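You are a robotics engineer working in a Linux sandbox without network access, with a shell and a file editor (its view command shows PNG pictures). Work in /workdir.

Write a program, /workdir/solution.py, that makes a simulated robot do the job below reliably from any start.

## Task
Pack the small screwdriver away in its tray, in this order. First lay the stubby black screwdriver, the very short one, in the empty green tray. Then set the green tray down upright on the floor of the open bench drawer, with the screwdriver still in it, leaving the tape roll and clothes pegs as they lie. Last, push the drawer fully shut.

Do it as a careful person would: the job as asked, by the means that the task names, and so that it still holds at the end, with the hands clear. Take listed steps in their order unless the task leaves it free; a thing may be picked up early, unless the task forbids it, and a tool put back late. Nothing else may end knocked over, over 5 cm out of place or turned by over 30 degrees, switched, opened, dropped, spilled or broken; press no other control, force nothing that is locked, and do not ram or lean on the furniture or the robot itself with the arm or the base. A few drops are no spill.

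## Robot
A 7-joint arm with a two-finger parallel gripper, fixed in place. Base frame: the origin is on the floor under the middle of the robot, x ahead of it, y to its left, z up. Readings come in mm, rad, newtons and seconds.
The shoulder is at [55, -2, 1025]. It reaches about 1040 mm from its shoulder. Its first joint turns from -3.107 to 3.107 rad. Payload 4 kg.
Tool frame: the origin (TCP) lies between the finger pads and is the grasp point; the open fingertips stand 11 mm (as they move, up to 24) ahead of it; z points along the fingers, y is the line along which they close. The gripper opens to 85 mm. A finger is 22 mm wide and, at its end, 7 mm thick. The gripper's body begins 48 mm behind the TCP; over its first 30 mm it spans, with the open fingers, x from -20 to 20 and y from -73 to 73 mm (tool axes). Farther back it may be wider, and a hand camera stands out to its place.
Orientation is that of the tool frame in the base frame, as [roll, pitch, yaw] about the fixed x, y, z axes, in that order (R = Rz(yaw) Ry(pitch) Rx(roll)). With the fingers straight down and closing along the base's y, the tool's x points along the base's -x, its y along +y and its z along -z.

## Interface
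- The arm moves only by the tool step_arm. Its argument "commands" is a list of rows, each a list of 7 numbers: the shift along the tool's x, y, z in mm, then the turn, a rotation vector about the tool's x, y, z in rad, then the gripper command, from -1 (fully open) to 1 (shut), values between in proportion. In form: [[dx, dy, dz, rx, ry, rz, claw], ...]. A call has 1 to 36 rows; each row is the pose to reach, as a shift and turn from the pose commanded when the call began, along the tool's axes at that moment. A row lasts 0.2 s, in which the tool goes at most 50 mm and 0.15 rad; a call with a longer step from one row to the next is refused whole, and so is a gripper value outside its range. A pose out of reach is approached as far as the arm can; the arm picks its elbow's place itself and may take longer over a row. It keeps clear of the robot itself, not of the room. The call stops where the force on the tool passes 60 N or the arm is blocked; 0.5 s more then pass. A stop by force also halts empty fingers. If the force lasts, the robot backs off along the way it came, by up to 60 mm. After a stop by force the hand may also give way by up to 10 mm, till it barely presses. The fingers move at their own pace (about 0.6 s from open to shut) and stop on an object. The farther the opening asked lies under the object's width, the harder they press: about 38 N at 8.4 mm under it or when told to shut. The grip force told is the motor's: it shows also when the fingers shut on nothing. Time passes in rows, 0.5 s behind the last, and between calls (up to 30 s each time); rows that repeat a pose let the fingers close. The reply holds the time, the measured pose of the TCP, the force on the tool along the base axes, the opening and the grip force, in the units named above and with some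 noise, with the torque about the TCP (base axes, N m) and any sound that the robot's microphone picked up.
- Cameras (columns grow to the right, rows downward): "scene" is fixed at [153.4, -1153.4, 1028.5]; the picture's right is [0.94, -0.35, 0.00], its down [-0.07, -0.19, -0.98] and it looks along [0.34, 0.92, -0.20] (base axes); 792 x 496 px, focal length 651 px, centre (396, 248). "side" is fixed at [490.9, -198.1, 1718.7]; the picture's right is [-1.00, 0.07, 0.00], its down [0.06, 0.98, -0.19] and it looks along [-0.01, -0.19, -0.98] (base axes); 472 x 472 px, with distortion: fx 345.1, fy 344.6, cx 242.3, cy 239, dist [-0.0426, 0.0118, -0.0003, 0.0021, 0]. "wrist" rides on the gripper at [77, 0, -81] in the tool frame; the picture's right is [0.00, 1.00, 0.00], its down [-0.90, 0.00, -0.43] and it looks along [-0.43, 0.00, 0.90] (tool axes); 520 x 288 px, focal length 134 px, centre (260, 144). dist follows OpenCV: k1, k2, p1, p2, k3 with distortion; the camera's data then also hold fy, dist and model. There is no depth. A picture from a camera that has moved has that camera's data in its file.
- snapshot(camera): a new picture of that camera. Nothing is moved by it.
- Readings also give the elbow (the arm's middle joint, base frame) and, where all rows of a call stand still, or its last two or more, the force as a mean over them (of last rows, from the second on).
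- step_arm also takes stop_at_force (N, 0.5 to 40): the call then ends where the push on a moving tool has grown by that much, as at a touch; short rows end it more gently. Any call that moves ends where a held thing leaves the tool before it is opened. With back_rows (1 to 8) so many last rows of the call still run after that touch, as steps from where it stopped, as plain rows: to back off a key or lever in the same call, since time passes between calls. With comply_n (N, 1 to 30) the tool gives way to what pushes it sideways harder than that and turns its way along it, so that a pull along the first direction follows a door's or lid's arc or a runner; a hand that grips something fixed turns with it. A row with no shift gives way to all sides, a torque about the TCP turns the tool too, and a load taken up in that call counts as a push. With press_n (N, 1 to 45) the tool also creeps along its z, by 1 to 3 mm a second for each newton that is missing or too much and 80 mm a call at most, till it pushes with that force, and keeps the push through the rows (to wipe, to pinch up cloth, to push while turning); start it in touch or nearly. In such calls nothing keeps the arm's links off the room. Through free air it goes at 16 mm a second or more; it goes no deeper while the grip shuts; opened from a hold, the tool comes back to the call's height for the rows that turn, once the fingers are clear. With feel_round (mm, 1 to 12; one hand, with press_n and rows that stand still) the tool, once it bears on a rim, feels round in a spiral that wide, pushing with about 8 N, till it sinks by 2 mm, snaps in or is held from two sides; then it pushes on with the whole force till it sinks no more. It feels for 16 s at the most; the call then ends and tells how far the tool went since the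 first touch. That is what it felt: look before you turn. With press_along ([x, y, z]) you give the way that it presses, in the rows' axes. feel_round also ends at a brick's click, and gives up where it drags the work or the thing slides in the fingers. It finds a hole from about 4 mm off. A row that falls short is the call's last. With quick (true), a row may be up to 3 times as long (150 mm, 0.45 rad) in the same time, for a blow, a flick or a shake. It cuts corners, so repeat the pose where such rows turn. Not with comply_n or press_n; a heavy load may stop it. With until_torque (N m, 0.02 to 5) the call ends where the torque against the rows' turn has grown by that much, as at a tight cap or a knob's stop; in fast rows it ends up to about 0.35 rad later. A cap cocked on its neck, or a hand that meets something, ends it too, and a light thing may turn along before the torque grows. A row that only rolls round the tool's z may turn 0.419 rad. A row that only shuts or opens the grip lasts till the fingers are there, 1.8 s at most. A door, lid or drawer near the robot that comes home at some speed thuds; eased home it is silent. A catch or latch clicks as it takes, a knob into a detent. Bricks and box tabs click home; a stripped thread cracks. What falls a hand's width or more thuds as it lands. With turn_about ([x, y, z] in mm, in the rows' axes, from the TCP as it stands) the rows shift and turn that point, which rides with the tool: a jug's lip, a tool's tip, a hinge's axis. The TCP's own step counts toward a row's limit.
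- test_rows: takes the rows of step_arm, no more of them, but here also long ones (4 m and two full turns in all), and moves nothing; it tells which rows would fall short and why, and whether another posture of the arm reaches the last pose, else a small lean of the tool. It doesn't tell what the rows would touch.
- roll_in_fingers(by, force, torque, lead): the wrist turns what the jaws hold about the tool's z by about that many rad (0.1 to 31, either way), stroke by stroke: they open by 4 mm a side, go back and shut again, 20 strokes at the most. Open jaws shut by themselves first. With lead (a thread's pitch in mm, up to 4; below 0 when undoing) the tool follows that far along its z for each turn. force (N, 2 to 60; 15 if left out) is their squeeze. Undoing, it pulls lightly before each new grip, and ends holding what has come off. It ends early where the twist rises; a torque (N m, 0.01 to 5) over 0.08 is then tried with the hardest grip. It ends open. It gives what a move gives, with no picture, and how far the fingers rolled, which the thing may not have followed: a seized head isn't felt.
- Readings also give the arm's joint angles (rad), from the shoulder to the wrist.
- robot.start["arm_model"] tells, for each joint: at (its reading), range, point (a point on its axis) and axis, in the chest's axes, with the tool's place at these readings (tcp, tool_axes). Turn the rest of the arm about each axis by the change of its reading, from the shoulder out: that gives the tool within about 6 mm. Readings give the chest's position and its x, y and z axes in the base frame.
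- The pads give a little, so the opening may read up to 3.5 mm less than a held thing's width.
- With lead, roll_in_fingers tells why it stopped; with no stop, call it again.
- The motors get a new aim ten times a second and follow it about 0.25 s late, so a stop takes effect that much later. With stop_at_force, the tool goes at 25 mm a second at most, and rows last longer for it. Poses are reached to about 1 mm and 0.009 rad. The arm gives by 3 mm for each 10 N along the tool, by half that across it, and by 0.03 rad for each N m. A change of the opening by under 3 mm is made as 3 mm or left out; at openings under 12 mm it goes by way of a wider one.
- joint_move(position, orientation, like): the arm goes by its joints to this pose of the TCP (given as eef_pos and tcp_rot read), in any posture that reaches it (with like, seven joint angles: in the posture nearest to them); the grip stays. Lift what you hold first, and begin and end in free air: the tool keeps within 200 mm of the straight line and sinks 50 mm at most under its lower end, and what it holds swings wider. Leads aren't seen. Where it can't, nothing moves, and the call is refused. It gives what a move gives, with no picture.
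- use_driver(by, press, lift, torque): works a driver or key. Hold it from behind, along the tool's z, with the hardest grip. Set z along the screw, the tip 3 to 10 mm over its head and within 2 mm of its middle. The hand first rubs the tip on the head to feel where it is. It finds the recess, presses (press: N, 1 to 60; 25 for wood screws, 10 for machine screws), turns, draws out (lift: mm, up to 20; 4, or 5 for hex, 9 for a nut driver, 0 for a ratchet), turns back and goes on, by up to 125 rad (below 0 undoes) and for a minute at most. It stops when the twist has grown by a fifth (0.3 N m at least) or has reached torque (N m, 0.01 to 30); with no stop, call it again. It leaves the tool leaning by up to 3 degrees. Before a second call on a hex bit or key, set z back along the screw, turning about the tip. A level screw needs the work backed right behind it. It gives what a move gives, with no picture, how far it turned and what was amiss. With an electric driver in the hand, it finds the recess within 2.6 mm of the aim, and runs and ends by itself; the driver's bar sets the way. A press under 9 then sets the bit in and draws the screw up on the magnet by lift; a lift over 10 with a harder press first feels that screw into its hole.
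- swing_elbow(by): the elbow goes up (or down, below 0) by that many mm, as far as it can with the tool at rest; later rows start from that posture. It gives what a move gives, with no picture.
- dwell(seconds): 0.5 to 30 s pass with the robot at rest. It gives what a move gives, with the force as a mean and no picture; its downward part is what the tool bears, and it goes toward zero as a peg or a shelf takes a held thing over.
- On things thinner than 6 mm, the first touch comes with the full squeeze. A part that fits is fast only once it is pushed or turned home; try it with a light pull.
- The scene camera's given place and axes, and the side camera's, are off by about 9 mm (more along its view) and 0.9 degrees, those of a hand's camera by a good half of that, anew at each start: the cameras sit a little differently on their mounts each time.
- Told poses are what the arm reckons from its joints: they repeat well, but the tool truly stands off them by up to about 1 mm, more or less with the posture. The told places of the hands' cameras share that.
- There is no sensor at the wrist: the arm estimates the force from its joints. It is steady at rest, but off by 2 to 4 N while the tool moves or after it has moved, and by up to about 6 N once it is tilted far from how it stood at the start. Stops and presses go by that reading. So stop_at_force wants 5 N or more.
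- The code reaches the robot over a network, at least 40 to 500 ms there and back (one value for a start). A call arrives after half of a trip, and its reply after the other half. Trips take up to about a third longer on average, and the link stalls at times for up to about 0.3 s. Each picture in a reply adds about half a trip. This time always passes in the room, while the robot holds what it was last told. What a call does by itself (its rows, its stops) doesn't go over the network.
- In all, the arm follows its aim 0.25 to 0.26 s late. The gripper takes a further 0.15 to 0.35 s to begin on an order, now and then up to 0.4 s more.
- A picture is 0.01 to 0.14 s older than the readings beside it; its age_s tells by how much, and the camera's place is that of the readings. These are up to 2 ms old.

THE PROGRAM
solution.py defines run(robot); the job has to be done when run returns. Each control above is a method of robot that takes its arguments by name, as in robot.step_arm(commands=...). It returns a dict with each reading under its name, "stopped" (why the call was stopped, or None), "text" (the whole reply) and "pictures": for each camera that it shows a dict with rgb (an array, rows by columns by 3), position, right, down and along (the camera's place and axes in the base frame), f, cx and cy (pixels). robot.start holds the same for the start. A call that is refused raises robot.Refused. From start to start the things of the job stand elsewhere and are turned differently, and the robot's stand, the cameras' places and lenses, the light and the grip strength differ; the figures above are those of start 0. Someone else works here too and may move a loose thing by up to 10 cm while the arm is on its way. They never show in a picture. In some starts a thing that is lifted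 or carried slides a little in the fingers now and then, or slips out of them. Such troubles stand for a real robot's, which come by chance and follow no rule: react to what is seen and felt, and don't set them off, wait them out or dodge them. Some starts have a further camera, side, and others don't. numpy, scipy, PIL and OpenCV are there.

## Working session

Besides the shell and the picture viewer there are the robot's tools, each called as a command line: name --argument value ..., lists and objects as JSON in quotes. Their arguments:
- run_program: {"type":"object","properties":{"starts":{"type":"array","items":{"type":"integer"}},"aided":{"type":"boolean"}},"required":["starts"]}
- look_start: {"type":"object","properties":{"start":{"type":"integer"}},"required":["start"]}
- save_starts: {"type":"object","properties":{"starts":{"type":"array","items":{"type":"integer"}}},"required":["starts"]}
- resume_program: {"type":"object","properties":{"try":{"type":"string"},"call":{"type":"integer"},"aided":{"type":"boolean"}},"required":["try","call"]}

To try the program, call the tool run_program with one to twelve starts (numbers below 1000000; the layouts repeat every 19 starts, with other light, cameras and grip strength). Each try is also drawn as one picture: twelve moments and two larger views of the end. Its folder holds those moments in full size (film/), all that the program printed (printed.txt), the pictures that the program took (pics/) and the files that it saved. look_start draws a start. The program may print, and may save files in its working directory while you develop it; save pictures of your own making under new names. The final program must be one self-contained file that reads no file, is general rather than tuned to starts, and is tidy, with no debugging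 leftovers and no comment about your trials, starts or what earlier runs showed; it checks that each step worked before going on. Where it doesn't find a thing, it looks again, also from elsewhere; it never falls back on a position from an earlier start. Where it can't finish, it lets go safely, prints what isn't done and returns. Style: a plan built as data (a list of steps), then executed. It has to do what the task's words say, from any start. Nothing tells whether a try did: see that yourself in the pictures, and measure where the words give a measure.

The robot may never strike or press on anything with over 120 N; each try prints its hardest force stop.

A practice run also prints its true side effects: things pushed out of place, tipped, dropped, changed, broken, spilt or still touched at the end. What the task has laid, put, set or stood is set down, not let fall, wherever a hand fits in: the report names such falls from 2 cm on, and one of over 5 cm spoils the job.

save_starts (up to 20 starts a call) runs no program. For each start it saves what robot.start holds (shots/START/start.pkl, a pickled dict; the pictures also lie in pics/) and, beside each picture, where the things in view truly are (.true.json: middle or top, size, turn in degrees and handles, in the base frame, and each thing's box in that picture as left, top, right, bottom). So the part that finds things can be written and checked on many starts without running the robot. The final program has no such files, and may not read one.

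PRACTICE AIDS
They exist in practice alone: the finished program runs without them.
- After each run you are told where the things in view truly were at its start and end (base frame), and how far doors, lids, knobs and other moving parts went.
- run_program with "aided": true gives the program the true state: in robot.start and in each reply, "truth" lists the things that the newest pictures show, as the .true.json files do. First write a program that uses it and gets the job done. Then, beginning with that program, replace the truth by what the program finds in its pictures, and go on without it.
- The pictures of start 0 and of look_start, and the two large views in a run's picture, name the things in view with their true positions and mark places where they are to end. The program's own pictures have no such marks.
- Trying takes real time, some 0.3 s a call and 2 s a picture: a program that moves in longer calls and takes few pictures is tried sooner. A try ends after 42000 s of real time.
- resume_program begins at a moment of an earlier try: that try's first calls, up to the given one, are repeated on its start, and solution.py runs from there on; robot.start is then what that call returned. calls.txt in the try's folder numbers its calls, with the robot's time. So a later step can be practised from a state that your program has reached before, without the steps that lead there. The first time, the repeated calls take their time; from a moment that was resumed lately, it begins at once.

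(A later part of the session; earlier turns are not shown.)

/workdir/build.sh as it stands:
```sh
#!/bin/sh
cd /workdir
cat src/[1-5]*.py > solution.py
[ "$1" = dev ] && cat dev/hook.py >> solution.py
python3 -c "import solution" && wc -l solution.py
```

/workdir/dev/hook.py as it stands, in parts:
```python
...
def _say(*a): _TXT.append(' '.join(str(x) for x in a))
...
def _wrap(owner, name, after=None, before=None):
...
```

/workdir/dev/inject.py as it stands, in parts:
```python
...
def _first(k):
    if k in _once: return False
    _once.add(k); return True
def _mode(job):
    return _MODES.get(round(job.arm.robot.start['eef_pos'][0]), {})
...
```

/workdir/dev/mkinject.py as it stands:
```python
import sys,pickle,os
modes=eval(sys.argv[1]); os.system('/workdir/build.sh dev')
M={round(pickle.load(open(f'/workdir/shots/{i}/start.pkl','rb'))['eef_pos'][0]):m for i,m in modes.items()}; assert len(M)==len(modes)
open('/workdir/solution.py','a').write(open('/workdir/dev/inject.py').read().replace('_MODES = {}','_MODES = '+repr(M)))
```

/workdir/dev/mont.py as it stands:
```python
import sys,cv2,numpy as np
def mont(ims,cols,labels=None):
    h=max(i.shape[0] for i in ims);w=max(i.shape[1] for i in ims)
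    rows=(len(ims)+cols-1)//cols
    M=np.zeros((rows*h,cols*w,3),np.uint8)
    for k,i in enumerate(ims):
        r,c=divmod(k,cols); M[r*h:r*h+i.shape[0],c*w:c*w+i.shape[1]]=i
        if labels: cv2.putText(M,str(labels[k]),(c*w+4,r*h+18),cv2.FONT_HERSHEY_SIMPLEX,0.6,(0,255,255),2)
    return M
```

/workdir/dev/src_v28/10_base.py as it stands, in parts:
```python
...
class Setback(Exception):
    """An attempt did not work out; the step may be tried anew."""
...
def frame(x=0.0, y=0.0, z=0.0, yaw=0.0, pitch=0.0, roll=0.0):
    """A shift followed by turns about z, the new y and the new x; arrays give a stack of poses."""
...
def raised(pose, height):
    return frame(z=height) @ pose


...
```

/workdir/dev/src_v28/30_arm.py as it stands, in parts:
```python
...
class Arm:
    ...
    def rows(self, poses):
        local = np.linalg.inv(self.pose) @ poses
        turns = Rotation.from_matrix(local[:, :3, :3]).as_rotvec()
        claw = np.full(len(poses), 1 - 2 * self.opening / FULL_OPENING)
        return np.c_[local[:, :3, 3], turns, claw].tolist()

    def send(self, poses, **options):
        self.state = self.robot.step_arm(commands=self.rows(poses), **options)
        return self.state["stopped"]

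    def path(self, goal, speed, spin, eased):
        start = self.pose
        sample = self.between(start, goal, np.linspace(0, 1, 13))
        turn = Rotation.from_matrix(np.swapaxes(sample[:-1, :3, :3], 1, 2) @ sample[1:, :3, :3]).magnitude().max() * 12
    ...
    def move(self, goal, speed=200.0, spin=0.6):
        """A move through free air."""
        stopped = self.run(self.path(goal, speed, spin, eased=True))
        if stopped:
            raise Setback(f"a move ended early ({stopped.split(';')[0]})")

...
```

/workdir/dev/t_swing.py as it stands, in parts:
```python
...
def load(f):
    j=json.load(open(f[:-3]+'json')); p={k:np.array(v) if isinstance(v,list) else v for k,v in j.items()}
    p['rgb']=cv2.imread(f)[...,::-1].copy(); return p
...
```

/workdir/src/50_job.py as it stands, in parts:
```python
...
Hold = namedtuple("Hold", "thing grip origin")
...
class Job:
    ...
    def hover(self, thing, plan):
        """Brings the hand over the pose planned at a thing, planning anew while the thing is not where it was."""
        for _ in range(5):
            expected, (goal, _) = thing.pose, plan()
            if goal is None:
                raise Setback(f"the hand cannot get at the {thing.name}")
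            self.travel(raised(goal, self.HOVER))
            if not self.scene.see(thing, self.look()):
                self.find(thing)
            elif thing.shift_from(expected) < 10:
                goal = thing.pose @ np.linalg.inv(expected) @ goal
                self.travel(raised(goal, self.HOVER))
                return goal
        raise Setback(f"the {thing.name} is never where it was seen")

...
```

run_program --starts '[13,32,4,12,1,2027]' --aided true

```text
start 13: the program ran to its end; ended at 183 s after 60 calls; force stops 0; side effects: none; picture: runs/029_start13/film.png
truly, at the start (base frame, mm): stubby screwdriver middle [150.0, 653.0, 765.0], turned 0.0 degrees; the green parts tray top [282.0, 623.0, 753.0], turned 47.0 degrees; green parts tray middle [282.0, 623.0, 762.0], turned 47.0 degrees; the right bench drawer top [371.0, 490.0, 600.0], turned 0.0 degrees; right bench drawer middle [371.0, 485.0, 623.0], slid to 250.0 (shut 0.0, open 330.0)
truly, at the end (base frame, mm): stubby screwdriver middle [171.0, 644.0, 765.0], turned 28.0 degrees; the green parts tray top [285.0, 621.0, 753.0], turned 50.0 degrees; green parts tray middle [285.0, 621.0, 762.0], turned 50.0 degrees; the right bench drawer top [371.0, 490.0, 600.0], turned 0.0 degrees; right bench drawer middle [371.0, 485.0, 623.0], slid to 250.0 (shut 0.0, open 330.0); masking tape middle [200.0, 470.0, 612.0], turned 0.0 degrees; jaw of the yellow spare peg middle [372.0, 521.0, 615.0], turned to -0.0 degrees (shut 0.0, open 22.0); clothes peg middle [368.0, 519.0, 601.0], turned 20.0 degrees; jaw of the red spare peg middle [362.0, 470.0, 615.0], turned to -0.0 degrees (shut 0.0, open 22.0); clothes peg middle [358.0, 470.0, 601.0], turned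 10.0 degrees; jaw of the blue spare peg middle [352.0, 420.0, 615.0], turned to -0.0 degrees (shut 0.0, open 22.0); clothes peg middle [347.0, 420.0, 601.0], turned 0.0 degrees; cross-head screw middle [-125.0, 873.0, 758.0], turned -96.0 degrees; red screw tray middle [-160.0, 880.0, 762.0], turned 0.0 degrees
truly, parts that move: right bench drawer slides from 0 (shut) to 330 (open) mm: 250 at the start, 250 to 250 on the way, 250 at the end; jaw of the blue spare peg turns from 0 (shut) to 22 (open) degrees: -0 at the start, -0 to -0 on the way, -0 at the end; jaw of the red spare peg turns from 0 (shut) to 22 (open) degrees: -0 at the start, -0 to -0 on the way, -0 at the end; jaw of the yellow spare peg turns from 0 (shut) to 22 (open) degrees: -0 at the start, -0 to -0 on the way, -0 at the end; left bench drawer slides from 0 (shut) to 330 (open) mm: 0 at the start, 0 to 0 on the way, 0 at the end
Could not lay the screwdriver in the tray: the screwdriver has slid in the fingers.
Could not lay the screwdriver in the tray: the screwdriver has slid in the fingers.
Could not lay the screwdriver in the tray: the screwdriver has slid in the fingers.
Could not lay the screwdriver in the tray: the screwdriver has slid in the fingers.
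Could not lay the screwdriver in the tray: the screwdriver has slid in the fingers.
Could not lay the screwdriver in the tray: the screwdriver has slid in the fingers.
Could not lay the screwdriver in the tray: the screwdriver has slid in the fingers.
Could not lay the screwdriver in the tray: the screwdriver has slid in the fingers.
Not done: lay the screwdriver in the tray; pick up the tray; set the tray down in the drawer; push the drawer shut.

start 32: the program ran to its end; ended at 185 s after 69 calls; force stops 0; side effects: none; picture: runs/029_start32/film.png
truly, at the start (base frame, mm): stubby screwdriver middle [150.0, 653.0, 765.0], turned 0.0 degrees; the green parts tray top [282.0, 623.0, 753.0], turned 47.0 degrees; green parts tray middle [282.0, 623.0, 762.0], turned 47.0 degrees; the right bench drawer top [371.0, 490.0, 600.0], turned 0.0 degrees; right bench drawer middle [371.0, 485.0, 623.0], slid to 250.0 (shut 0.0, open 330.0); masking tape middle [200.0, 470.0, 612.0], turned 0.0 degrees
truly, at the end (base frame, mm): stubby screwdriver middle [483.0, 692.0, 619.0], turned 0.0 degrees; green parts tray middle [484.0, 690.0, 612.0], turned 90.0 degrees; right bench drawer middle [371.0, 735.0, 623.0], slid to -0.0 (shut 0.0, open 330.0); jaw of the blue spare peg middle [352.0, 670.0, 615.0], turned to -0.0 degrees (shut 0.0, open 22.0); jaw of the red spare peg middle [362.0, 720.0, 615.0], turned to -0.0 degrees (shut 0.0, open 22.0); clothes peg middle [358.0, 720.0, 601.0], turned 10.0 degrees; jaw of the yellow spare peg middle [372.0, 771.0, 615.0], turned to -0.0 degrees (shut 0.0, open 22.0); clothes peg middle [368.0, 769.0, 601.0], turned 20.0 degrees; masking tape middle [200.0, 720.0, 612.0], turned 0.0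 degrees
truly, parts that move: right bench drawer slides from 0 (shut) to 330 (open) mm: 250 at the start, -0 to 250 on the way, -0 at the end; jaw of the blue spare peg turns from 0 (shut) to 22 (open) degrees: -0 at the start, -0 to -0 on the way, -0 at the end; jaw of the red spare peg turns from 0 (shut) to 22 (open) degrees: -0 at the start, -0 to -0 on the way, -0 at the end; jaw of the yellow spare peg turns from 0 (shut) to 22 (open) degrees: -0 at the start, -0 to -0 on the way, -0 at the end
Could not lay the screwdriver in the tray: the screwdriver has slid in the fingers.
Done: the screwdriver is in the tray, the tray is in the drawer and the drawer is shut.

start 4: the program ran to its end; ended at 132 s after 62 calls; force stops 0; side effects: none; picture: runs/029_start4/film.png
truly, at the start (base frame, mm): stubby screwdriver middle [603.0, 391.0, 765.0], turned -45.0 degrees; the green parts tray top [696.0, 328.0, 753.0], turned 26.0 degrees; green parts tray middle [696.0, 328.0, 762.0], turned 26.0 degrees; the right bench drawer top [644.0, 120.0, 600.0], turned -45.0 degrees; right bench drawer middle [640.0, 116.0, 623.0], slid to 250.0 (shut 0.0, open 330.0)
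truly, at the end (base frame, mm): stubby screwdriver middle [874.0, 173.0, 619.0], turned -45.0 degrees; green parts tray middle [873.0, 171.0, 612.0], turned 45.0 degrees; right bench drawer middle [817.0, 293.0, 623.0], slid to -0.0 (shut 0.0, open 330.0); jaw of the blue spare peg middle [758.0, 261.0, 615.0], turned to -0.0 degrees (shut 0.0, open 22.0); clothes peg middle [755.0, 264.0, 601.0], turned -45.0 degrees; jaw of the red spare peg middle [801.0, 289.0, 615.0], turned to -0.0 degrees (shut 0.0, open 22.0); jaw of the yellow spare peg middle [843.0, 318.0, 615.0], turned to -0.0 degrees (shut 0.0, open 22.0); masking tape middle [686.0, 403.0, 612.0], turned -45.0 degrees
truly, parts that move: right bench drawer slides from 0 (shut) to 330 (open) mm: 250 at the start, -0 to 250 on the way, -0 at the end; jaw of the blue spare peg turns from 0 (shut) to 22 (open) degrees: -0 at the start, -0 to -0 on the way, -0 at the end; jaw of the red spare peg turns from 0 (shut) to 22 (open) degrees: -0 at the start, -0 to -0 on the way, -0 at the end; jaw of the yellow spare peg turns from 0 (shut) to 22 (open) degrees: -0 at the start, -0 to -0 on the way, -0 at the end; driver bit turns from 0 (shut) to 360 (open) degrees: 0 at the start, 0 to 0 on the way, 0 at the end; left bench drawer slides from 0 (shut) to 330 (open) mm: 0 at the start, 0 to 0 on the way, 0 at the end
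Done: the screwdriver is in the tray, the tray is in the drawer and the drawer is shut.

start 12: the program ran to its end; ended at 160 s after 69 calls; force stops 0; side effects: none; picture: runs/029_start12/film.png
truly, at the start (base frame, mm): stubby screwdriver middle [532.0, 391.0, 765.0], turned -45.0 degrees; the green parts tray top [626.0, 288.0, 753.0], turned 46.0 degrees; green parts tray middle [626.0, 288.0, 762.0], turned 46.0 degrees; the right bench drawer top [574.0, 120.0, 600.0], turned -45.0 degrees; right bench drawer middle [570.0, 116.0, 623.0], slid to 250.0 (shut 0.0, open 330.0); masking tape middle [438.0, 226.0, 612.0], turned -45.0 degrees; jaw of the blue spare peg middle [510.0, 84.0, 615.0], turned to -0.0 degrees (shut 0.0, open 22.0); jaw of the red spare peg middle [553.0, 112.0, 615.0], turned to -0.0 degrees (shut 0.0, open 22.0); clothes peg middle [507.0, 87.0, 601.0], turned -45.0 degrees
truly, at the end (base frame, mm): stubby screwdriver middle [799.0, 177.0, 619.0], turned -46.0 degrees; green parts tray middle [801.0, 172.0, 612.0], turned 44.0 degrees; right bench drawer middle [746.0, 293.0, 623.0], slid to -0.0 (shut 0.0, open 330.0); jaw of the blue spare peg middle [687.0, 261.0, 615.0], turned to -0.0 degrees (shut 0.0, open 22.0); clothes peg middle [684.0, 264.0, 601.0], turned -45.0 degrees; jaw of the red spare peg middle [730.0, 289.0, 615.0], turned to -0.0 degrees (shut 0.0, open 22.0); clothes peg middle [726.0, 292.0, 601.0], turned -35.0 degrees; jaw of the yellow spare peg middle [772.0, 318.0, 615.0], turned to -0.0 degrees (shut 0.0, open 22.0); clothes peg middle [768.0, 320.0, 601.0], turned -25.0 degrees; masking tape middle [615.0, 403.0, 612.0], turned -45.0 degrees
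truly, parts that move: right bench drawer slides from 0 (shut) to 330 (open) mm: 250 at the start, -0 to 250 on the way, -0 at the end; jaw of the blue spare peg turns from 0 (shut) to 22 (open) degrees: -0 at the start, -0 to -0 on the way, -0 at the end; jaw of the red spare peg turns from 0 (shut) to 22 (open) degrees: -0 at the start, -0 to -0 on the way, -0 at the end; jaw of the yellow spare peg turns from 0 (shut) to 22 (open) degrees: -0 at the start, -0 to -0 on the way, -0 at the end
Could not lay the screwdriver in the tray: the screwdriver has slid in the fingers.
Done: the screwdriver is in the tray, the tray is in the drawer and the drawer is shut.

start 1: the program ran to its end; ended at 191 s after 75 calls; force stops 0; side effects: none; picture: runs/029_start1/film.png
truly, at the start (base frame, mm): stubby screwdriver middle [150.0, 653.0, 765.0], turned 0.0 degrees; the green parts tray top [367.0, 681.0, 753.0], turned -157.0 degrees; green parts tray middle [367.0, 681.0, 762.0], turned -157.0 degrees; the right bench drawer top [371.0, 490.0, 600.0], turned 0.0 degrees; right bench drawer middle [371.0, 485.0, 623.0], slid to 250.0 (shut 0.0, open 330.0); jaw of the blue spare peg middle [352.0, 420.0, 615.0], turned to -0.0 degrees (shut 0.0, open 22.0); clothes peg middle [347.0, 420.0, 601.0], turned 0.0 degrees
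truly, at the end (base frame, mm): stubby screwdriver middle [531.0, 695.0, 619.0], turned -99.0 degrees; green parts tray middle [525.0, 692.0, 612.0], turned 165.0 degrees; right bench drawer middle [371.0, 735.0, 623.0], slid to -0.0 (shut 0.0, open 330.0); jaw of the blue spare peg middle [352.0, 670.0, 615.0], turned to -0.0 degrees (shut 0.0, open 22.0); clothes peg middle [347.0, 670.0, 601.0], turned 0.0 degrees; jaw of the red spare peg middle [362.0, 720.0, 615.0], turned to -0.0 degrees (shut 0.0, open 22.0); clothes peg middle [358.0, 720.0, 601.0], turned 10.0 degrees; jaw of the yellow spare peg middle [372.0, 771.0, 615.0], turned to -0.0 degrees (shut 0.0, open 22.0); clothes peg middle [368.0, 769.0, 601.0], turned 20.0 degrees; masking tape middle [200.0, 720.0, 612.0], turned 0.0 degrees
truly, parts that move: right bench drawer slides from 0 (shut) to 330 (open) mm: 250 at the start, -0 to 250 on the way, -0 at the end; jaw of the blue spare peg turns from 0 (shut) to 22 (open) degrees: -0 at the start, -0 to -0 on the way, -0 at the end; jaw of the red spare peg turns from 0 (shut) to 22 (open) degrees: -0 at the start, -0 to -0 on the way, -0 at the end; jaw of the yellow spare peg turns from 0 (shut) to 22 (open) degrees: -0 at the start, -0 to -0 on the way, -0 at the end; tilt tension knob turns from 0 (shut) to 1080 (open) degrees: 360 at the start, 360 to 360 on the way, 360 at the end
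Could not lay the screwdriver in the tray: the hand cannot get at the green tray.
Done: the screwdriver is in the tray, the tray is in the drawer and the drawer is shut.

start 2027: the program ran to its end; ended at 132 s after 53 calls; force stops 0; side effects: none; picture: runs/029_start2027/film.png
truly, at the start (base frame, mm): stubby screwdriver middle [150.0, 653.0, 765.0], turned 0.0 degrees; the green parts tray top [282.0, 623.0, 753.0], turned 47.0 degrees; green parts tray middle [282.0, 623.0, 762.0], turned 47.0 degrees; the right bench drawer top [371.0, 490.0, 600.0], turned 0.0 degrees; right bench drawer middle [371.0, 485.0, 623.0], slid to 250.0 (shut 0.0, open 330.0); jaw of the blue spare peg middle [352.0, 420.0, 615.0], turned to -0.0 degrees (shut 0.0, open 22.0); clothes peg middle [347.0, 420.0, 601.0], turned 0.0 degrees; jaw of the red spare peg middle [362.0, 470.0, 615.0], turned to -0.0 degrees (shut 0.0, open 22.0); clothes peg middle [358.0, 470.0, 601.0], turned 10.0 degrees; jaw of the yellow spare peg middle [372.0, 521.0, 615.0], turned to -0.0 degrees (shut 0.0, open 22.0)
truly, at the end (base frame, mm): stubby screwdriver middle [496.0, 692.0, 619.0], turned 0.0 degrees; green parts tray middle [496.0, 690.0, 612.0], turned 90.0 degrees; right bench drawer middle [371.0, 735.0, 623.0], slid to -0.0 (shut 0.0, open 330.0); jaw of the blue spare peg middle [352.0, 670.0, 615.0], turned to -0.0 degrees (shut 0.0, open 22.0); clothes peg middle [347.0, 670.0, 601.0], turned 0.0 degrees; jaw of the red spare peg middle [362.0, 720.0, 615.0], turned to -0.0 degrees (shut 0.0, open 22.0); jaw of the yellow spare peg middle [372.0, 771.0, 615.0], turned to -0.0 degrees (shut 0.0, open 22.0); masking tape middle [200.0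, 720.0, 612.0], turned 0.0 degrees
truly, parts that move: right bench drawer slides from 0 (shut) to 330 (open) mm: 250 at the start, -0 to 250 on the way, -0 at the end; jaw of the blue spare peg turns from 0 (shut) to 22 (open) degrees: -0 at the start, -0 to -0 on the way, -0 at the end; jaw of the red spare peg turns from 0 (shut) to 22 (open) degrees: -0 at the start, -0 to -0 on the way, -0 at the end; jaw of the yellow spare peg turns from 0 (shut) to 22 (open) degrees: -0 at the start, -0 to -0 on the way, -0 at the end; left bench drawer slides from 0 (shut) to 330 (open) mm: 0 at the start, 0 to 0 on the way, 0 at the end
Done: the screwdriver is in the tray, the tray is in the drawer and the drawer is shut.
```

```bash
cd /workdir && grep -v "^     t" runs/029_start13/log.txt | cut -c1-200 | sed -n 14,75p; grep "^     t" runs/029_start13/log.txt | cut -c1-110 | sed -n 4,24p; python3 - <<'E'
import pickle,cv2,numpy as np,sys
sys.path.insert(0,'dev')
from mont import mont
L=pickle.load(open('runs/029_start13/log.pkl','rb'))
I=list(range(4,min(len(L),22)))
cv2.imwrite('dev/a.png',mont([cv2.resize(L[i]['pic']['rgb'][60:230,195:325,::-1].copy(),None,fx=1.6,fy=1.6,interpolation=cv2.INTER_CUBIC) for i in I],9,I))
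E
```

```text
   obstacles 85 8 
   obstacles 26 6 [([188.0, 440.0], [30.0, 6.0]), ([192.0, 266.0], [40.0, 10.0]), ([168.0, 274.0], [36.0, 10.0]), ([132.0, 278.0], [44.0, 17.0]), ([124.0, 438.0], [64.0, 54.0]), ([82.0, 286.0], [44.0,
STEP pick up the screwdriver cpu 2.7
   plan_driver_pick [151.7 626.4 778.   91. ] 0.00
   LOOK 3 [('stubby ', [150.0, 632.0, 765.0], 0.0, 90), ('green p', [282.0, 623.0, 762.0], 47.0, 0)]
   in tray [291.  594.9 767.5  52.6] 0.23 0.81 True
   sight screwdriver [149.2 629.2 764.5  89.4] 0.71 1.00
   LOOK 4 [('stubby ', [150.0, 632.0, 765.0], 0.0, 90), ('green p', [282.0, 623.0, 762.0], 47.0, 0)]
   in tray [289.3 598.7 767.5  48.6] 0.24 0.83 True
   sight screwdriver [148.6 630.2 764.5  89.1] 0.67 1.00
INJECT swing
STEP lay the screwdriver in the tray cpu 6.0
   LOOK 5 [('stubby ', [295.0, 631.0, 808.0], 129.0, 60), ('green p', [282.0, 623.0, 762.0], 47.0, 0)]
   match screwdriver 0.31
SETBACK Setback('the screwdriver has slid in the fingers')
  > regroup
  > let_go
STEP lay the screwdriver in the tray cpu 6.1
   LOOK 6 [('stubby ', [294.0, 630.0, 807.0], 129.0, 60), ('green p', [282.0, 623.0, 762.0], 47.0, 0)]
   match screwdriver 0.29
SETBACK Setback('the screwdriver has slid in the fingers')
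  > regroup
  > let_go
STEP lay the screwdriver in the tray cpu 6.2
   LOOK 7 [('stubby ', [295.0, 630.0, 808.0], 129.0, 59), ('green p', [282.0, 623.0, 762.0], 47.0, 0)]
   match screwdriver 0.32
SETBACK Setback('the screwdriver has slid in the fingers')
  > regroup
  > let_go
STEP lay the screwdriver in the tray cpu 6.3
   LOOK 8 [('stubby ', [294.0, 630.0, 807.0], 129.0, 59), ('green p', [282.0, 623.0, 762.0], 47.0, 0)]
   match screwdriver 0.30
SETBACK Setback('the screwdriver has slid in the fingers')
  > regroup
  > let_go
STEP lay the screwdriver in the tray cpu 6.4
   LOOK 9 [('stubby ', [294.0, 630.0, 808.0], 129.0, 59), ('green p', [282.0, 623.0, 762.0], 47.0, 0)]
   match screwdriver 0.30
SETBACK Setback('the screwdriver has slid in the fingers')
  > regroup
  > let_go
STEP lay the screwdriver in the tray cpu 6.5
   LOOK 10 [('stubby ', [294.0, 630.0, 807.0], 129.0, 60), ('green p', [282.0, 623.0, 762.0], 47.0, 0)]
   match screwdriver 0.30
SETBACK Setback('the screwdriver has slid in the fingers')
  > regroup
  > let_go
STEP lay the screwdriver in the tray cpu 6.7
   LOOK 11 [('stubby ', [294.0, 630.0, 808.0], 129.0, 59), ('green p', [282.0, 623.0, 762.0], 47.0, 0)]
   match screwdriver 0.32
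SETBACK Setback('the screwdriver has slid in the fingers')
  > regroup
  > let_go
STEP lay the screwdriver in the tray cpu 6.8
   LOOK 12 [('stubby ', [295.0, 630.0, 807.0], 129.0, 59), ('green p', [282.0, 623.0, 762.0], 47.0, 0)]
   match screwdriver 0.30
SETBACK Setback('the screwdriver has slid in the fingers')
  > regroup
  > let_go
  > let_go
END cpu 7.0
     t18.4 n9 at [152.  625.9 819.6] err [ 0.3 -0.5 -0.4] F [-0.6, 0.1, 0.0] w 52.1 q [ 1.4  0.9 -0.1  1.3  0.
     t21.3 n1 at [149.3 626.7 819.6] err [ 0.1 -0.2 -0.4] F [-1.1, 2.1, 0.5] w 52.1 q [ 1.4  0.9 -0.1  1.3  0.
     t23.8 n9 at [148.5 626.8 777.8] err [-0.7 -0.1 -0.2] F [-2.2, 0.6, 0.9] w 52.1 q [ 1.4  0.9 -0.1  1.3  0.
     t28.0 n3 at [148.4 626.9 778.3] err [-0.1  0.1  0.5] F [-2.0, 0.5, 0.8] w 33.5 q [ 1.4  0.9 -0.1  1.3  0.
     t29.9 n6 at [149.8 626.7 820.8] err [ 0.6 -0.2  1. ] F [-1.7, 1.7, -1.7] w 33.5 q [ 1.4  0.9 -0.1  1.3  0
     t36.7 n30 at [272.  628.5 821.4] err [-0.4  0.2 -0.6] F [-0.5, 1.0, -0.5] w 33.5 q [ 1.2  1.  -0.3  1.1  
     t39.2 n9 at [292.2 628.5 821.8] err [ 0.6 -0.  -0.4] F [-0.9, 0.9, 0.3] w 33.5 q [ 1.1  0.9 -0.4  1.3  0.
     t41.6 n6 at [292.  628.2 863.2] err [-0.2 -0.3 -0.6] F [-0.6, 0.6, -0.6] w 33.5 q [ 1.1  0.9 -0.4  1.3  0
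     t52.9 n29 at [175.6 630.7 860.2] err [ 6.1 -2.3 -1.3] F [1.3, 0.0, -1.5] w 33.5 q [1.5 1.4 0.  0.  0.2 2.
     t60.1 n31 at [291.2 628.  821.7] err [-0.4 -0.5 -0.5] F [-1.3, 2.0, 0.1] w 33.5 q [ 1.2  0.9 -0.3  1.3  0
     t62.4 n6 at [291.7 628.1 864. ] err [0.5 0.1 0.3] F [-0.8, 0.8, -1.0] w 33.5 q [ 1.2  0.8 -0.3  1.3  0.6 
     t71.0 n29 at [179.9 630.2 860.5] err [10.5 -2.8 -1.1] F [1.2, 0.9, -1.6] w 33.5 q [ 1.5  1.4 -1.   0.   1
     t78.1 n30 at [291.9 628.6 822.4] err [0.3 0.1 0.2] F [-1.5, 0.6, 0.1] w 33.5 q [ 0.8  1.2 -1.2  1.3  1.5 
     t80.4 n6 at [291.6 628.  864.5] err [-0.3 -0.6  0.1] F [-0.9, 1.1, -1.4] w 33.5 q [ 0.8  1.2 -1.2  1.2  1
     t86.7 n29 at [182.8 630.8 861.8] err [13.4 -2.2  0.1] F [1.7, 0.9, -0.4] w 33.5 q [ 1.5  1.4 -1.   0.   1
     t93.5 n29 at [291.7 628.1 822.1] err [ 0.1 -0.4 -0.1] F [-1.8, 0.5, -0.1] w 33.5 q [ 0.8  1.2 -1.1  1.3  
     t95.9 n6 at [291.1 627.5 864.5] err [-0.6 -0.6  0.4] F [-0.7, 0.5, -0.6] w 33.5 q [ 0.8  1.1 -1.2  1.2  1
     t102.1 n29 at [183.  630.2 861.5] err [13.7 -2.7 -0.2] F [0.6, 0.7, -1.9] w 33.5 q [ 1.5  1.4 -0.9  0.   
     t108.9 n29 at [291.7 627.9 822.5] err [ 0.1 -0.6  0.3] F [-1.4, 1.2, 0.0] w 33.5 q [ 0.8  1.1 -1.1  1.3  
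     t111.2 n6 at [290.9 628.4 864.1] err [-0.8  0.5 -0.4] F [-0.4, 1.1, -1.5] w 33.5 q [ 0.8  1.1 -1.1  1.2  
     t117.4 n29 at [183.2 630.1 862.4] err [13.9 -3.   0.8] F [1.9, 0.6, -0.3] w 33.5 q [ 1.5  1.4 -0.8  0.   
```

View /workdir/dev/a.png

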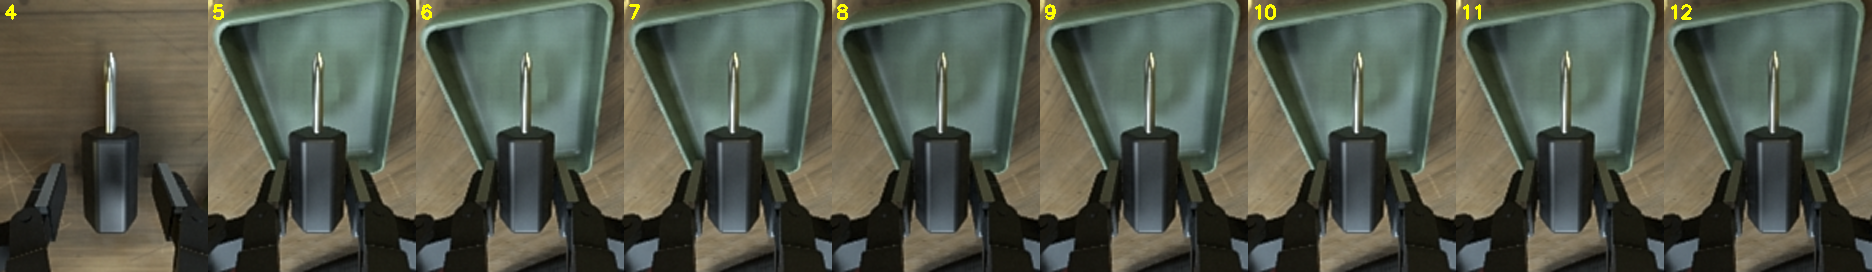

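```bash
cd /workdir && grep "^     t" runs/029_start13/log.txt | sed -n 11,16p | cut -c1-260; sed -n 17,28p runs/029_start13/calls.txt; for s in 32 4 12 1; do echo == $s; grep -E "match|SETBACK|INJECT" runs/029_start$s/log.txt | cut -c1-120; done; sed -n '/INJECT swing/,/STEP pick up the screw/p' runs/029_start32/log.txt | cut -c1-230
```

```text
     t41.6 n6 at [292.  628.2 863.2] err [-0.2 -0.3 -0.6] F [-0.6, 0.6, -0.6] w 33.5 q [ 1.1  0.9 -0.4  1.3  0.7  0.9  2.1]   
     t52.9 n29 at [175.6 630.7 860.2] err [ 6.1 -2.3 -1.3] F [1.3, 0.0, -1.5] w 33.5 q [1.5 1.4 0.  0.  0.2 2.  0.6]   
     t60.1 n31 at [291.2 628.  821.7] err [-0.4 -0.5 -0.5] F [-1.3, 2.0, 0.1] w 33.5 q [ 1.2  0.9 -0.3  1.3  0.6  0.8  2.1]   
     t62.4 n6 at [291.7 628.1 864. ] err [0.5 0.1 0.3] F [-0.8, 0.8, -1.0] w 33.5 q [ 1.2  0.8 -0.3  1.3  0.6  0.8  2.2]   
     t71.0 n29 at [179.9 630.2 860.5] err [10.5 -2.8 -1.1] F [1.2, 0.9, -1.6] w 33.5 q [ 1.5  1.4 -1.   0.   1.2  2.   0.6]   
     t78.1 n30 at [291.9 628.6 822.4] err [0.3 0.1 0.2] F [-1.5, 0.6, 0.1] w 33.5 q [ 0.8  1.2 -1.2  1.3  1.5  1.3  1.8]   
17 41.6 s step_arm
18 52.9 s step_arm
19 60.1 s step_arm
20 60.3 s snapshot
21 62.4 s step_arm
22 71.0 s step_arm
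23 78.1 s step_arm
24 78.3 s snapshot
25 80.4 s step_arm
26 86.7 s step_arm
27 93.5 s step_arm
28 93.8 s snapshot
== 32
INJECT swing
   match screwdriver 0.05
SETBACK Setback('the screwdriver has slid in the fingers')
   match screwdriver 0.70
== 4
INJECT swing
   match screwdriver 0.85
== 12
INJECT swing
   match screwdriver 0.10
SETBACK Setback('the screwdriver has slid in the fingers')
   match screwdriver 0.75
== 1
INJECT swing
   match screwdriver 0.45
   match screwdriver 0.44
   match screwdriver 0.41
   match screwdriver 0.39
SETBACK Setback('the hand cannot get at the green tray')
   match screwdriver 0.83
INJECT swing
STEP lay the screwdriver in the tray cpu 6.0
     t36.4 n31 at [272.7 625.7 820. ] err [0.1 0.4 0.2] F [-0.2, 0.2, -1.4] w 33.6 q [1.4 0.9 0.2 1.1 0.1 0.9 2.2]   
     t38.4 n6 at [282.2 624.8 819. ] err [ 0.2 -0.2 -0.8] F [-1.1, 0.2, -0.3] w 33.6 q [1.4 0.9 0.1 1.2 0.1 0.8 2.3]   
   LOOK 5 [('stubby ', [285.0, 627.0, 806.0], 122.0, 65), ('green p', [282.0, 623.0, 762.0], 47.0, 0)]
   match screwdriver 0.05
SETBACK Setback('the screwdriver has slid in the fingers')
  > regroup
  > let_go
     t40.9 n6 at [282.2 624.9 861.8] err [0.  0.1 0.8] F [-0.8, 0.3, -0.9] w 33.6 q [1.4 0.9 0.1 1.2 0.1 0.9 2.3]   
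     t50.6 n30 at [158.8 642.5 848.7] err [-0.5 -3.5 -1.6] F [0.3, 2.1, -1.4] w 33.6 q [ 1.5  1.4 -0.9  0.   0.9  2.   0.3]   
     t51.6 n6 at [158.9 642.5 848.8] err [ 9.5 -5.2 -0.6] F [0.2, 2.0, -1.7] w 33.6 q [ 1.5  1.4 -0.9  0.   1.   2.   0.3]   
     t57.8 n36 at [159.1 644.1 791.7] err [ 0.2  1.6 28.6] F [-0.2, 0.2, 0.1] w 33.6 q [ 1.4  1.4 -0.9  0.3  0.9  1.8  0.2] {'stop_at_force': 6} stopped in row 27: the force on the tool changed by as much as was asked; t 
     t59.6 n3 at [158.5 643.6 791.6] err [-0.6 -0.5 -0.1] F [1.2, -0.1, 0.1] w 44.5 q [ 1.4  1.4 -0.9  0.3  0.9  1.8  0.2]   
     t60.9 n2 at [158.3 644.  814.8] err [-0.2  0.4 -0.2] F [0.2, 0.7, -2.4] w 44.5 q [ 1.4  1.4 -0.9  0.2  0.9  1.8  0.2]   
  > find
     t64.0 n11 at [252.5 543.6 854.9] err [-0.5 -0.9  0.9] F [0.2, -0.7, 1.2] w 44.5 q [ 0.7  0.8 -0.8  1.8  1.2  0.6 -1. ]   
   LOOK 6 [('stubby ', [164.0, 636.0, 765.0], 18.0, 90), ('green p', [282.0, 623.0, 762.0], 47.0, 0)]
   sight green tray [280.5 624.1 750.   46.9] 1.00 1.00
   in tray [278.9 580.2 767.5  47.4] 0.19 1.00 True
   sight screwdriver [164.3 637.3 764.5 109.6] 0.76 1.00
     t69.2 n11 at [372.5 331.2 973.4] err [ 0.2 -0.2 -0.6] F [-0.4, 0.2, 1.8] w 44.5 q [-0.3  0.8 -1.5  1.9  0.8  0.9  0.2]   
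   LOOK 7 [('stubby ', [164.0, 636.0, 765.0], 18.0, 90), ('green p', [282.0, 623.0, 762.0], 47.0, 0)]
   obstacles 26 6 [([190.0, 442.0], [36.0, 8.0]), ([192.0, 270.0], [40.0, 10.0]), ([168.0, 280.0], [34.0, 10.0]), ([130.0, 280.0], [42.0, 16.0]), ([126.0, 440.0], [62.0, 52.0]), ([84.0, 290.0], [44.0, 14.0])]
STEP pick up the screwdriver cpu 8.1
```

```bash
cd /workdir && python3 - <<'E'
p='src/30_arm.py'; s=open(p).read()
old='''        self.state = self.robot.step_arm(commands=self.rows(poses), **options)
        return self.state["stopped"]
'''
new='''        try:
            self.state = self.robot.step_arm(commands=self.rows(poses), **options)
        except self.robot.Refused as refusal:
            raise Setback(f"a move was refused ({refusal})") from refusal
        return self.state["stopped"]
'''
assert old in s; s=s.replace(old,new); open(p,'w').write(s)
p='src/50_job.py'; s=open(p).read()
old='''        """Brings the hand over the pose planned at a thing, planning anew while the thing is not where it was."""
        for _ in range(5):
'''
new='''        """Brings the hand over the pose planned at a thing, planning anew while the thing is not where it was.

        A full hand follows only once, as its load may have swung down and be pushing the thing along.
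        """
        for _ in range(2 if self.hold else 5):
'''
assert old in s; s=s.replace(old,new); open(p,'w').write(s)
E
cat >> dev/hook.py <<'E'
_init = Setback.__init__
def _noted(self, *a): _init(self, *a); _say('   raised', *a)
Setback.__init__ = _noted
E
python3 dev/mkinject.py "{13:dict(swing=(0,0,30)),32:dict(swing=(0,0,45)),1:dict(swing=(0,0,45)),7:dict(lay=(0,70)),15:dict(lay=(60,-60))}"
```

```text
1396 solution.py
```

run_program --starts '[13,32,1,7,15]' --aided true

```text
start 13: the program ran to its end; ended at 188 s after 72 calls; force stops 0; side effects: none; picture: runs/030_start13/film.png
truly, at the start (base frame, mm): stubby screwdriver middle [150.0, 653.0, 765.0], turned 0.0 degrees; the green parts tray top [282.0, 623.0, 753.0], turned 47.0 degrees; green parts tray middle [282.0, 623.0, 762.0], turned 47.0 degrees; the right bench drawer top [371.0, 490.0, 600.0], turned 0.0 degrees; right bench drawer middle [371.0, 485.0, 623.0], slid to 250.0 (shut 0.0, open 330.0)
truly, at the end (base frame, mm): stubby screwdriver middle [496.0, 690.0, 619.0], turned 1.0 degrees; green parts tray middle [496.0, 687.0, 612.0], turned 90.0 degrees; right bench drawer middle [371.0, 735.0, 623.0], slid to -0.0 (shut 0.0, open 330.0); jaw of the blue spare peg middle [352.0, 670.0, 615.0], turned to -0.0 degrees (shut 0.0, open 22.0); clothes peg middle [347.0, 670.0, 601.0], turned 0.0 degrees; jaw of the red spare peg middle [362.0, 720.0, 615.0], turned to -0.0 degrees (shut 0.0, open 22.0); clothes peg middle [358.0, 720.0, 601.0], turned 10.0 degrees; jaw of the yellow spare peg middle [372.0, 771.0, 615.0], turned to -0.0 degrees (shut 0.0, open 22.0); clothes peg middle [368.0, 769.0, 601.0], turned 20.0 degrees; masking tape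 middle [200.0, 720.0, 612.0], turned 0.0 degrees
truly, parts that move: right bench drawer slides from 0 (shut) to 330 (open) mm: 250 at the start, -0 to 250 on the way, -0 at the end; jaw of the blue spare peg turns from 0 (shut) to 22 (open) degrees: -0 at the start, -0 to -0 on the way, -0 at the end; jaw of the red spare peg turns from 0 (shut) to 22 (open) degrees: -0 at the start, -0 to -0 on the way, -0 at the end; jaw of the yellow spare peg turns from 0 (shut) to 22 (open) degrees: -0 at the start, -0 to -0 on the way, -0 at the end; left bench drawer slides from 0 (shut) to 330 (open) mm: 0 at the start, 0 to 0 on the way, 0 at the end
Could not lay the screwdriver in the tray: the screwdriver has slid in the fingers.
Done: the screwdriver is in the tray, the tray is in the drawer and the drawer is shut.

start 32: the program ran to its end; ended at 185 s after 69 calls; force stops 0; side effects: none; picture: runs/030_start32/film.png
truly, at the start (base frame, mm): stubby screwdriver middle [150.0, 653.0, 765.0], turned 0.0 degrees; the green parts tray top [282.0, 623.0, 753.0], turned 47.0 degrees; green parts tray middle [282.0, 623.0, 762.0], turned 47.0 degrees; the right bench drawer top [371.0, 490.0, 600.0], turned 0.0 degrees; right bench drawer middle [371.0, 485.0, 623.0], slid to 250.0 (shut 0.0, open 330.0); masking tape middle [200.0, 470.0, 612.0], turned 0.0 degrees
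truly, at the end (base frame, mm): stubby screwdriver middle [496.0, 697.0, 619.0], turned 1.0 degrees; green parts tray middle [497.0, 691.0, 612.0], turned 90.0 degrees; right bench drawer middle [371.0, 735.0, 623.0], slid to -0.0 (shut 0.0, open 330.0); jaw of the blue spare peg middle [352.0, 670.0, 615.0], turned to -0.0 degrees (shut 0.0, open 22.0); jaw of the red spare peg middle [362.0, 720.0, 615.0], turned to -0.0 degrees (shut 0.0, open 22.0); clothes peg middle [358.0, 720.0, 601.0], turned 10.0 degrees; jaw of the yellow spare peg middle [372.0, 771.0, 615.0], turned to -0.0 degrees (shut 0.0, open 22.0); clothes peg middle [368.0, 769.0, 601.0], turned 20.0 degrees; masking tape middle [200.0, 720.0, 612.0], turned 0.0 degrees
truly, parts that move: right bench drawer slides from 0 (shut) to 330 (open) mm: 250 at the start, -0 to 250 on the way, -0 at the end; jaw of the blue spare peg turns from 0 (shut) to 22 (open) degrees: -0 at the start, -0 to -0 on the way, -0 at the end; jaw of the red spare peg turns from 0 (shut) to 22 (open) degrees: -0 at the start, -0 to -0 on the way, -0 at the end; jaw of the yellow spare peg turns from 0 (shut) to 22 (open) degrees: -0 at the start, -0 to -0 on the way, -0 at the end
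Could not lay the screwdriver in the tray: the screwdriver has slid in the fingers.
Done: the screwdriver is in the tray, the tray is in the drawer and the drawer is shut.

start 1: the program ran to its end; ended at 184 s after 67 calls; force stops 0; side effects: none; picture: runs/030_start1/film.png
truly, at the start (base frame, mm): stubby screwdriver middle [150.0, 653.0, 765.0], turned 0.0 degrees; the green parts tray top [367.0, 681.0, 753.0], turned -157.0 degrees; green parts tray middle [367.0, 681.0, 762.0], turned -157.0 degrees; the right bench drawer top [371.0, 490.0, 600.0], turned 0.0 degrees; right bench drawer middle [371.0, 485.0, 623.0], slid to 250.0 (shut 0.0, open 330.0); jaw of the blue spare peg middle [352.0, 420.0, 615.0], turned to -0.0 degrees (shut 0.0, open 22.0); clothes peg middle [347.0, 420.0, 601.0], turned 0.0 degrees
truly, at the end (base frame, mm): stubby screwdriver middle [514.0, 692.0, 619.0], turned -120.0 degrees; green parts tray middle [512.0, 691.0, 612.0], turned 150.0 degrees; right bench drawer middle [371.0, 735.0, 623.0], slid to -0.0 (shut 0.0, open 330.0); jaw of the blue spare peg middle [352.0, 670.0, 615.0], turned to -0.0 degrees (shut 0.0, open 22.0); clothes peg middle [347.0, 670.0, 601.0], turned 0.0 degrees; jaw of the red spare peg middle [362.0, 720.0, 615.0], turned to -0.0 degrees (shut 0.0, open 22.0); clothes peg middle [358.0, 720.0, 601.0], turned 10.0 degrees; jaw of the yellow spare peg middle [372.0, 771.0, 615.0], turned to -0.0 degrees (shut 0.0, open 22.0); clothes peg middle [368.0, 769.0, 601.0], turned 20.0 degrees; masking tape middle [200.0, 720.0, 612.0], turned 0.0 degrees
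truly, parts that move: right bench drawer slides from 0 (shut) to 330 (open) mm: 250 at the start, -0 to 250 on the way, -0 at the end; jaw of the blue spare peg turns from 0 (shut) to 22 (open) degrees: -0 at the start, -0 to -0 on the way, -0 at the end; jaw of the red spare peg turns from 0 (shut) to 22 (open) degrees: -0 at the start, -0 to -0 on the way, -0 at the end; jaw of the yellow spare peg turns from 0 (shut) to 22 (open) degrees: -0 at the start, -0 to -0 on the way, -0 at the end; left front armrest thread slides from 0 (shut) to 0 (open) mm: -0 at the start, -0 to -0 on the way, -0 at the end
Could not lay the screwdriver in the tray: the screwdriver has slid in the fingers.
Done: the screwdriver is in the tray, the tray is in the drawer and the drawer is shut.

start 7: the program ran to its end; ended at 140 s after 56 calls; force stops 0; side effects: none; picture: runs/030_start7/film.png
truly, at the start (base frame, mm): stubby screwdriver middle [150.0, 653.0, 765.0], turned 0.0 degrees; the green parts tray top [335.0, 748.0, 753.0], turned -137.0 degrees; green parts tray middle [335.0, 748.0, 762.0], turned -137.0 degrees; the right bench drawer top [371.0, 490.0, 600.0], turned 0.0 degrees; right bench drawer middle [371.0, 485.0, 623.0], slid to 250.0 (shut 0.0, open 330.0); masking tape middle [200.0, 470.0, 612.0], turned 0.0 degrees
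truly, at the end (base frame, mm): stubby screwdriver middle [531.0, 688.0, 619.0], turned -119.0 degrees; green parts tray middle [529.0, 689.0, 612.0], turned 150.0 degrees; right bench drawer middle [371.0, 735.0, 623.0], slid to -0.0 (shut 0.0, open 330.0); jaw of the blue spare peg middle [352.0, 670.0, 615.0], turned to -0.0 degrees (shut 0.0, open 22.0); clothes peg middle [347.0, 670.0, 601.0], turned 0.0 degrees; jaw of the red spare peg middle [362.0, 720.0, 615.0], turned to -0.0 degrees (shut 0.0, open 22.0); clothes peg middle [358.0, 720.0, 601.0], turned 10.0 degrees; jaw of the yellow spare peg middle [372.0, 771.0, 615.0], turned to -0.0 degrees (shut 0.0, open 22.0); clothes peg middle [368.0, 769.0, 601.0], turned 20.0 degrees; masking tape middle [200.0, 720.0, 612.0], turned 0.0 degrees
truly, parts that move: right bench drawer slides from 0 (shut) to 330 (open) mm: 250 at the start, -0 to 250 on the way, -0 at the end; jaw of the blue spare peg turns from 0 (shut) to 22 (open) degrees: -0 at the start, -0 to -0 on the way, -0 at the end; jaw of the red spare peg turns from 0 (shut) to 22 (open) degrees: -0 at the start, -0 to -0 on the way, -0 at the end; jaw of the yellow spare peg turns from 0 (shut) to 22 (open) degrees: -0 at the start, -0 to -0 on the way, -0 at the end; left front armrest thread slides from 0 (shut) to 0 (open) mm: -0 at the start, -0 to -0 on the way, -0 at the end
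Done: the screwdriver is in the tray, the tray is in the drawer and the drawer is shut.

start 15: the program ran to its end; ended at 134 s after 55 calls; force stops 0; side effects: none; picture: runs/030_start15/film.png
truly, at the start (base frame, mm): stubby screwdriver middle [603.0, 391.0, 765.0], turned -45.0 degrees; the green parts tray top [677.0, 287.0, 753.0], turned 32.0 degrees; green parts tray middle [677.0, 287.0, 762.0], turned 32.0 degrees; the right bench drawer top [644.0, 120.0, 600.0], turned -45.0 degrees; right bench drawer middle [640.0, 116.0, 623.0], slid to 250.0 (shut 0.0, open 330.0); jaw of the blue spare peg middle [581.0, 84.0, 615.0], turned to -0.0 degrees (shut 0.0, open 22.0); clothes peg middle [578.0, 87.0, 601.0], turned -45.0 degrees; jaw of the red spare peg middle [624.0, 112.0, 615.0], turned to -0.0 degrees (shut 0.0, open 22.0); clothes peg middle [620.0, 115.0, 601.0], turned -35.0 degrees
truly, at the end (base frame, mm): stubby screwdriver middle [882.0, 168.0, 619.0], turned -44.0 degrees; green parts tray middle [879.0, 168.0, 612.0], turned 45.0 degrees; right bench drawer middle [817.0, 293.0, 623.0], slid to -0.0 (shut 0.0, open 330.0); jaw of the blue spare peg middle [758.0, 261.0, 615.0], turned to -0.0 degrees (shut 0.0, open 22.0); clothes peg middle [755.0, 264.0, 601.0], turned -45.0 degrees; jaw of the red spare peg middle [801.0, 289.0, 615.0], turned to -0.0 degrees (shut 0.0, open 22.0); clothes peg middle [797.0, 292.0, 601.0], turned -35.0 degrees; jaw of the yellow spare peg middle [843.0, 318.0, 615.0], turned to -0.0 degrees (shut 0.0, open 22.0); clothes peg middle [839.0, 320.0, 601.0], turned -25.0 degrees; masking tape middle [686.0, 403.0, 612.0], turned -45.0 degrees
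truly, parts that move: right bench drawer slides from 0 (shut) to 330 (open) mm: 250 at the start, -0 to 250 on the way, -0 at the end; jaw of the blue spare peg turns from 0 (shut) to 22 (open) degrees: -0 at the start, -0 to -0 on the way, -0 at the end; jaw of the red spare peg turns from 0 (shut) to 22 (open) degrees: -0 at the start, -0 to -0 on the way, -0 at the end; jaw of the yellow spare peg turns from 0 (shut) to 22 (open) degrees: -0 at the start, -0 to -0 on the way, -0 at the end; left bench drawer slides from 0 (shut) to 330 (open) mm: 0 at the start, 0 to 0 on the way, 0 at the end
Done: the screwdriver is in the tray, the tray is in the drawer and the drawer is shut.
```

```bash
cd /workdir && grep -h "raised" runs/030_start*/log.txt | cut -c1-200; grep -H "   held" runs/*/log.txt | awk '{print $(NF-3),$(NF-2),$NF,$1}' | sort -n | head -8; echo; grep -H "   held" runs/*/log.txt | awk '{print $NF,$(NF-3),$(NF-2),$1}' | sort -rn | head -10
cat >> dev/inject.py <<'E'
def _after_tray(r, job, thing, plan, grip_of):
    m = _mode(job)
    if 'tswing' in m and thing is job.scene.tray and _first('tswing'):
        x, z, a = m['tswing']; grip = job.hold.grip @ frame(x, 0, z, pitch=np.radians(a))
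        job.arm.move(raised(thing.pose @ grip, thing.lift + 0.9 * abs(a)), 60)
        job.hold = Hold(thing, grip, thing.pose @ grip); _say('INJECT tswing')
_wrap(Job, 'pick', after=_after_tray)
E
python3 dev/mkinject.py "{4:dict(tswing=(0,0,12)),12:dict(tswing=(10,-8,-20)),8:dict(tswing=(-15,-8,28)),10:dict(tswing=(18,-10,0))}"
```

```text
   raised the screwdriver has slid in the fingers
   raised the arm fell short of its aim
   raised the screwdriver has slid in the fingers
   raised a move was refused (row 1 steps farther than a row can; nothing moved)
   raised the screwdriver has slid in the fingers
   raised a move was refused (row 1 steps farther than a row can; nothing moved)
0.89 0.60 3.6 runs/021_start1117/log.txt:
0.95 0.53 3.5 runs/021_start37/log.txt:
0.96 0.51 3.3 runs/021_start37/log.txt:
0.96 0.65 3.5 runs/021_start1014/log.txt:
0.96 0.75 3.5 runs/020_start1013/log.txt:
0.97 0.61 3.6 runs/023_start34/log.txt:
0.97 0.62 4.3 runs/023_start34/log.txt:
0.97 0.70 4.8 runs/022_start9/log.txt:

20.6 1.00 0.63 runs/030_start15/log.txt:
19.7 1.00 0.64 runs/008_start29/log.txt:
16.3 1.00 0.62 runs/016_start1054/log.txt:
14.5 1.00 0.63 runs/026_start29/log.txt:
11.8 1.00 0.61 runs/022_start16/log.txt:
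10.1 0.99 0.40 runs/020_start1024/log.txt:
9.5 1.00 0.63 runs/007_start39/log.txt:
9.5 0.98 0.62 runs/007_start45/log.txt:
8.9 1.00 0.61 runs/022_start12/log.txt:
8.4 1.00 0.67 runs/029_start2027/log.txt:
1396 solution.py
```

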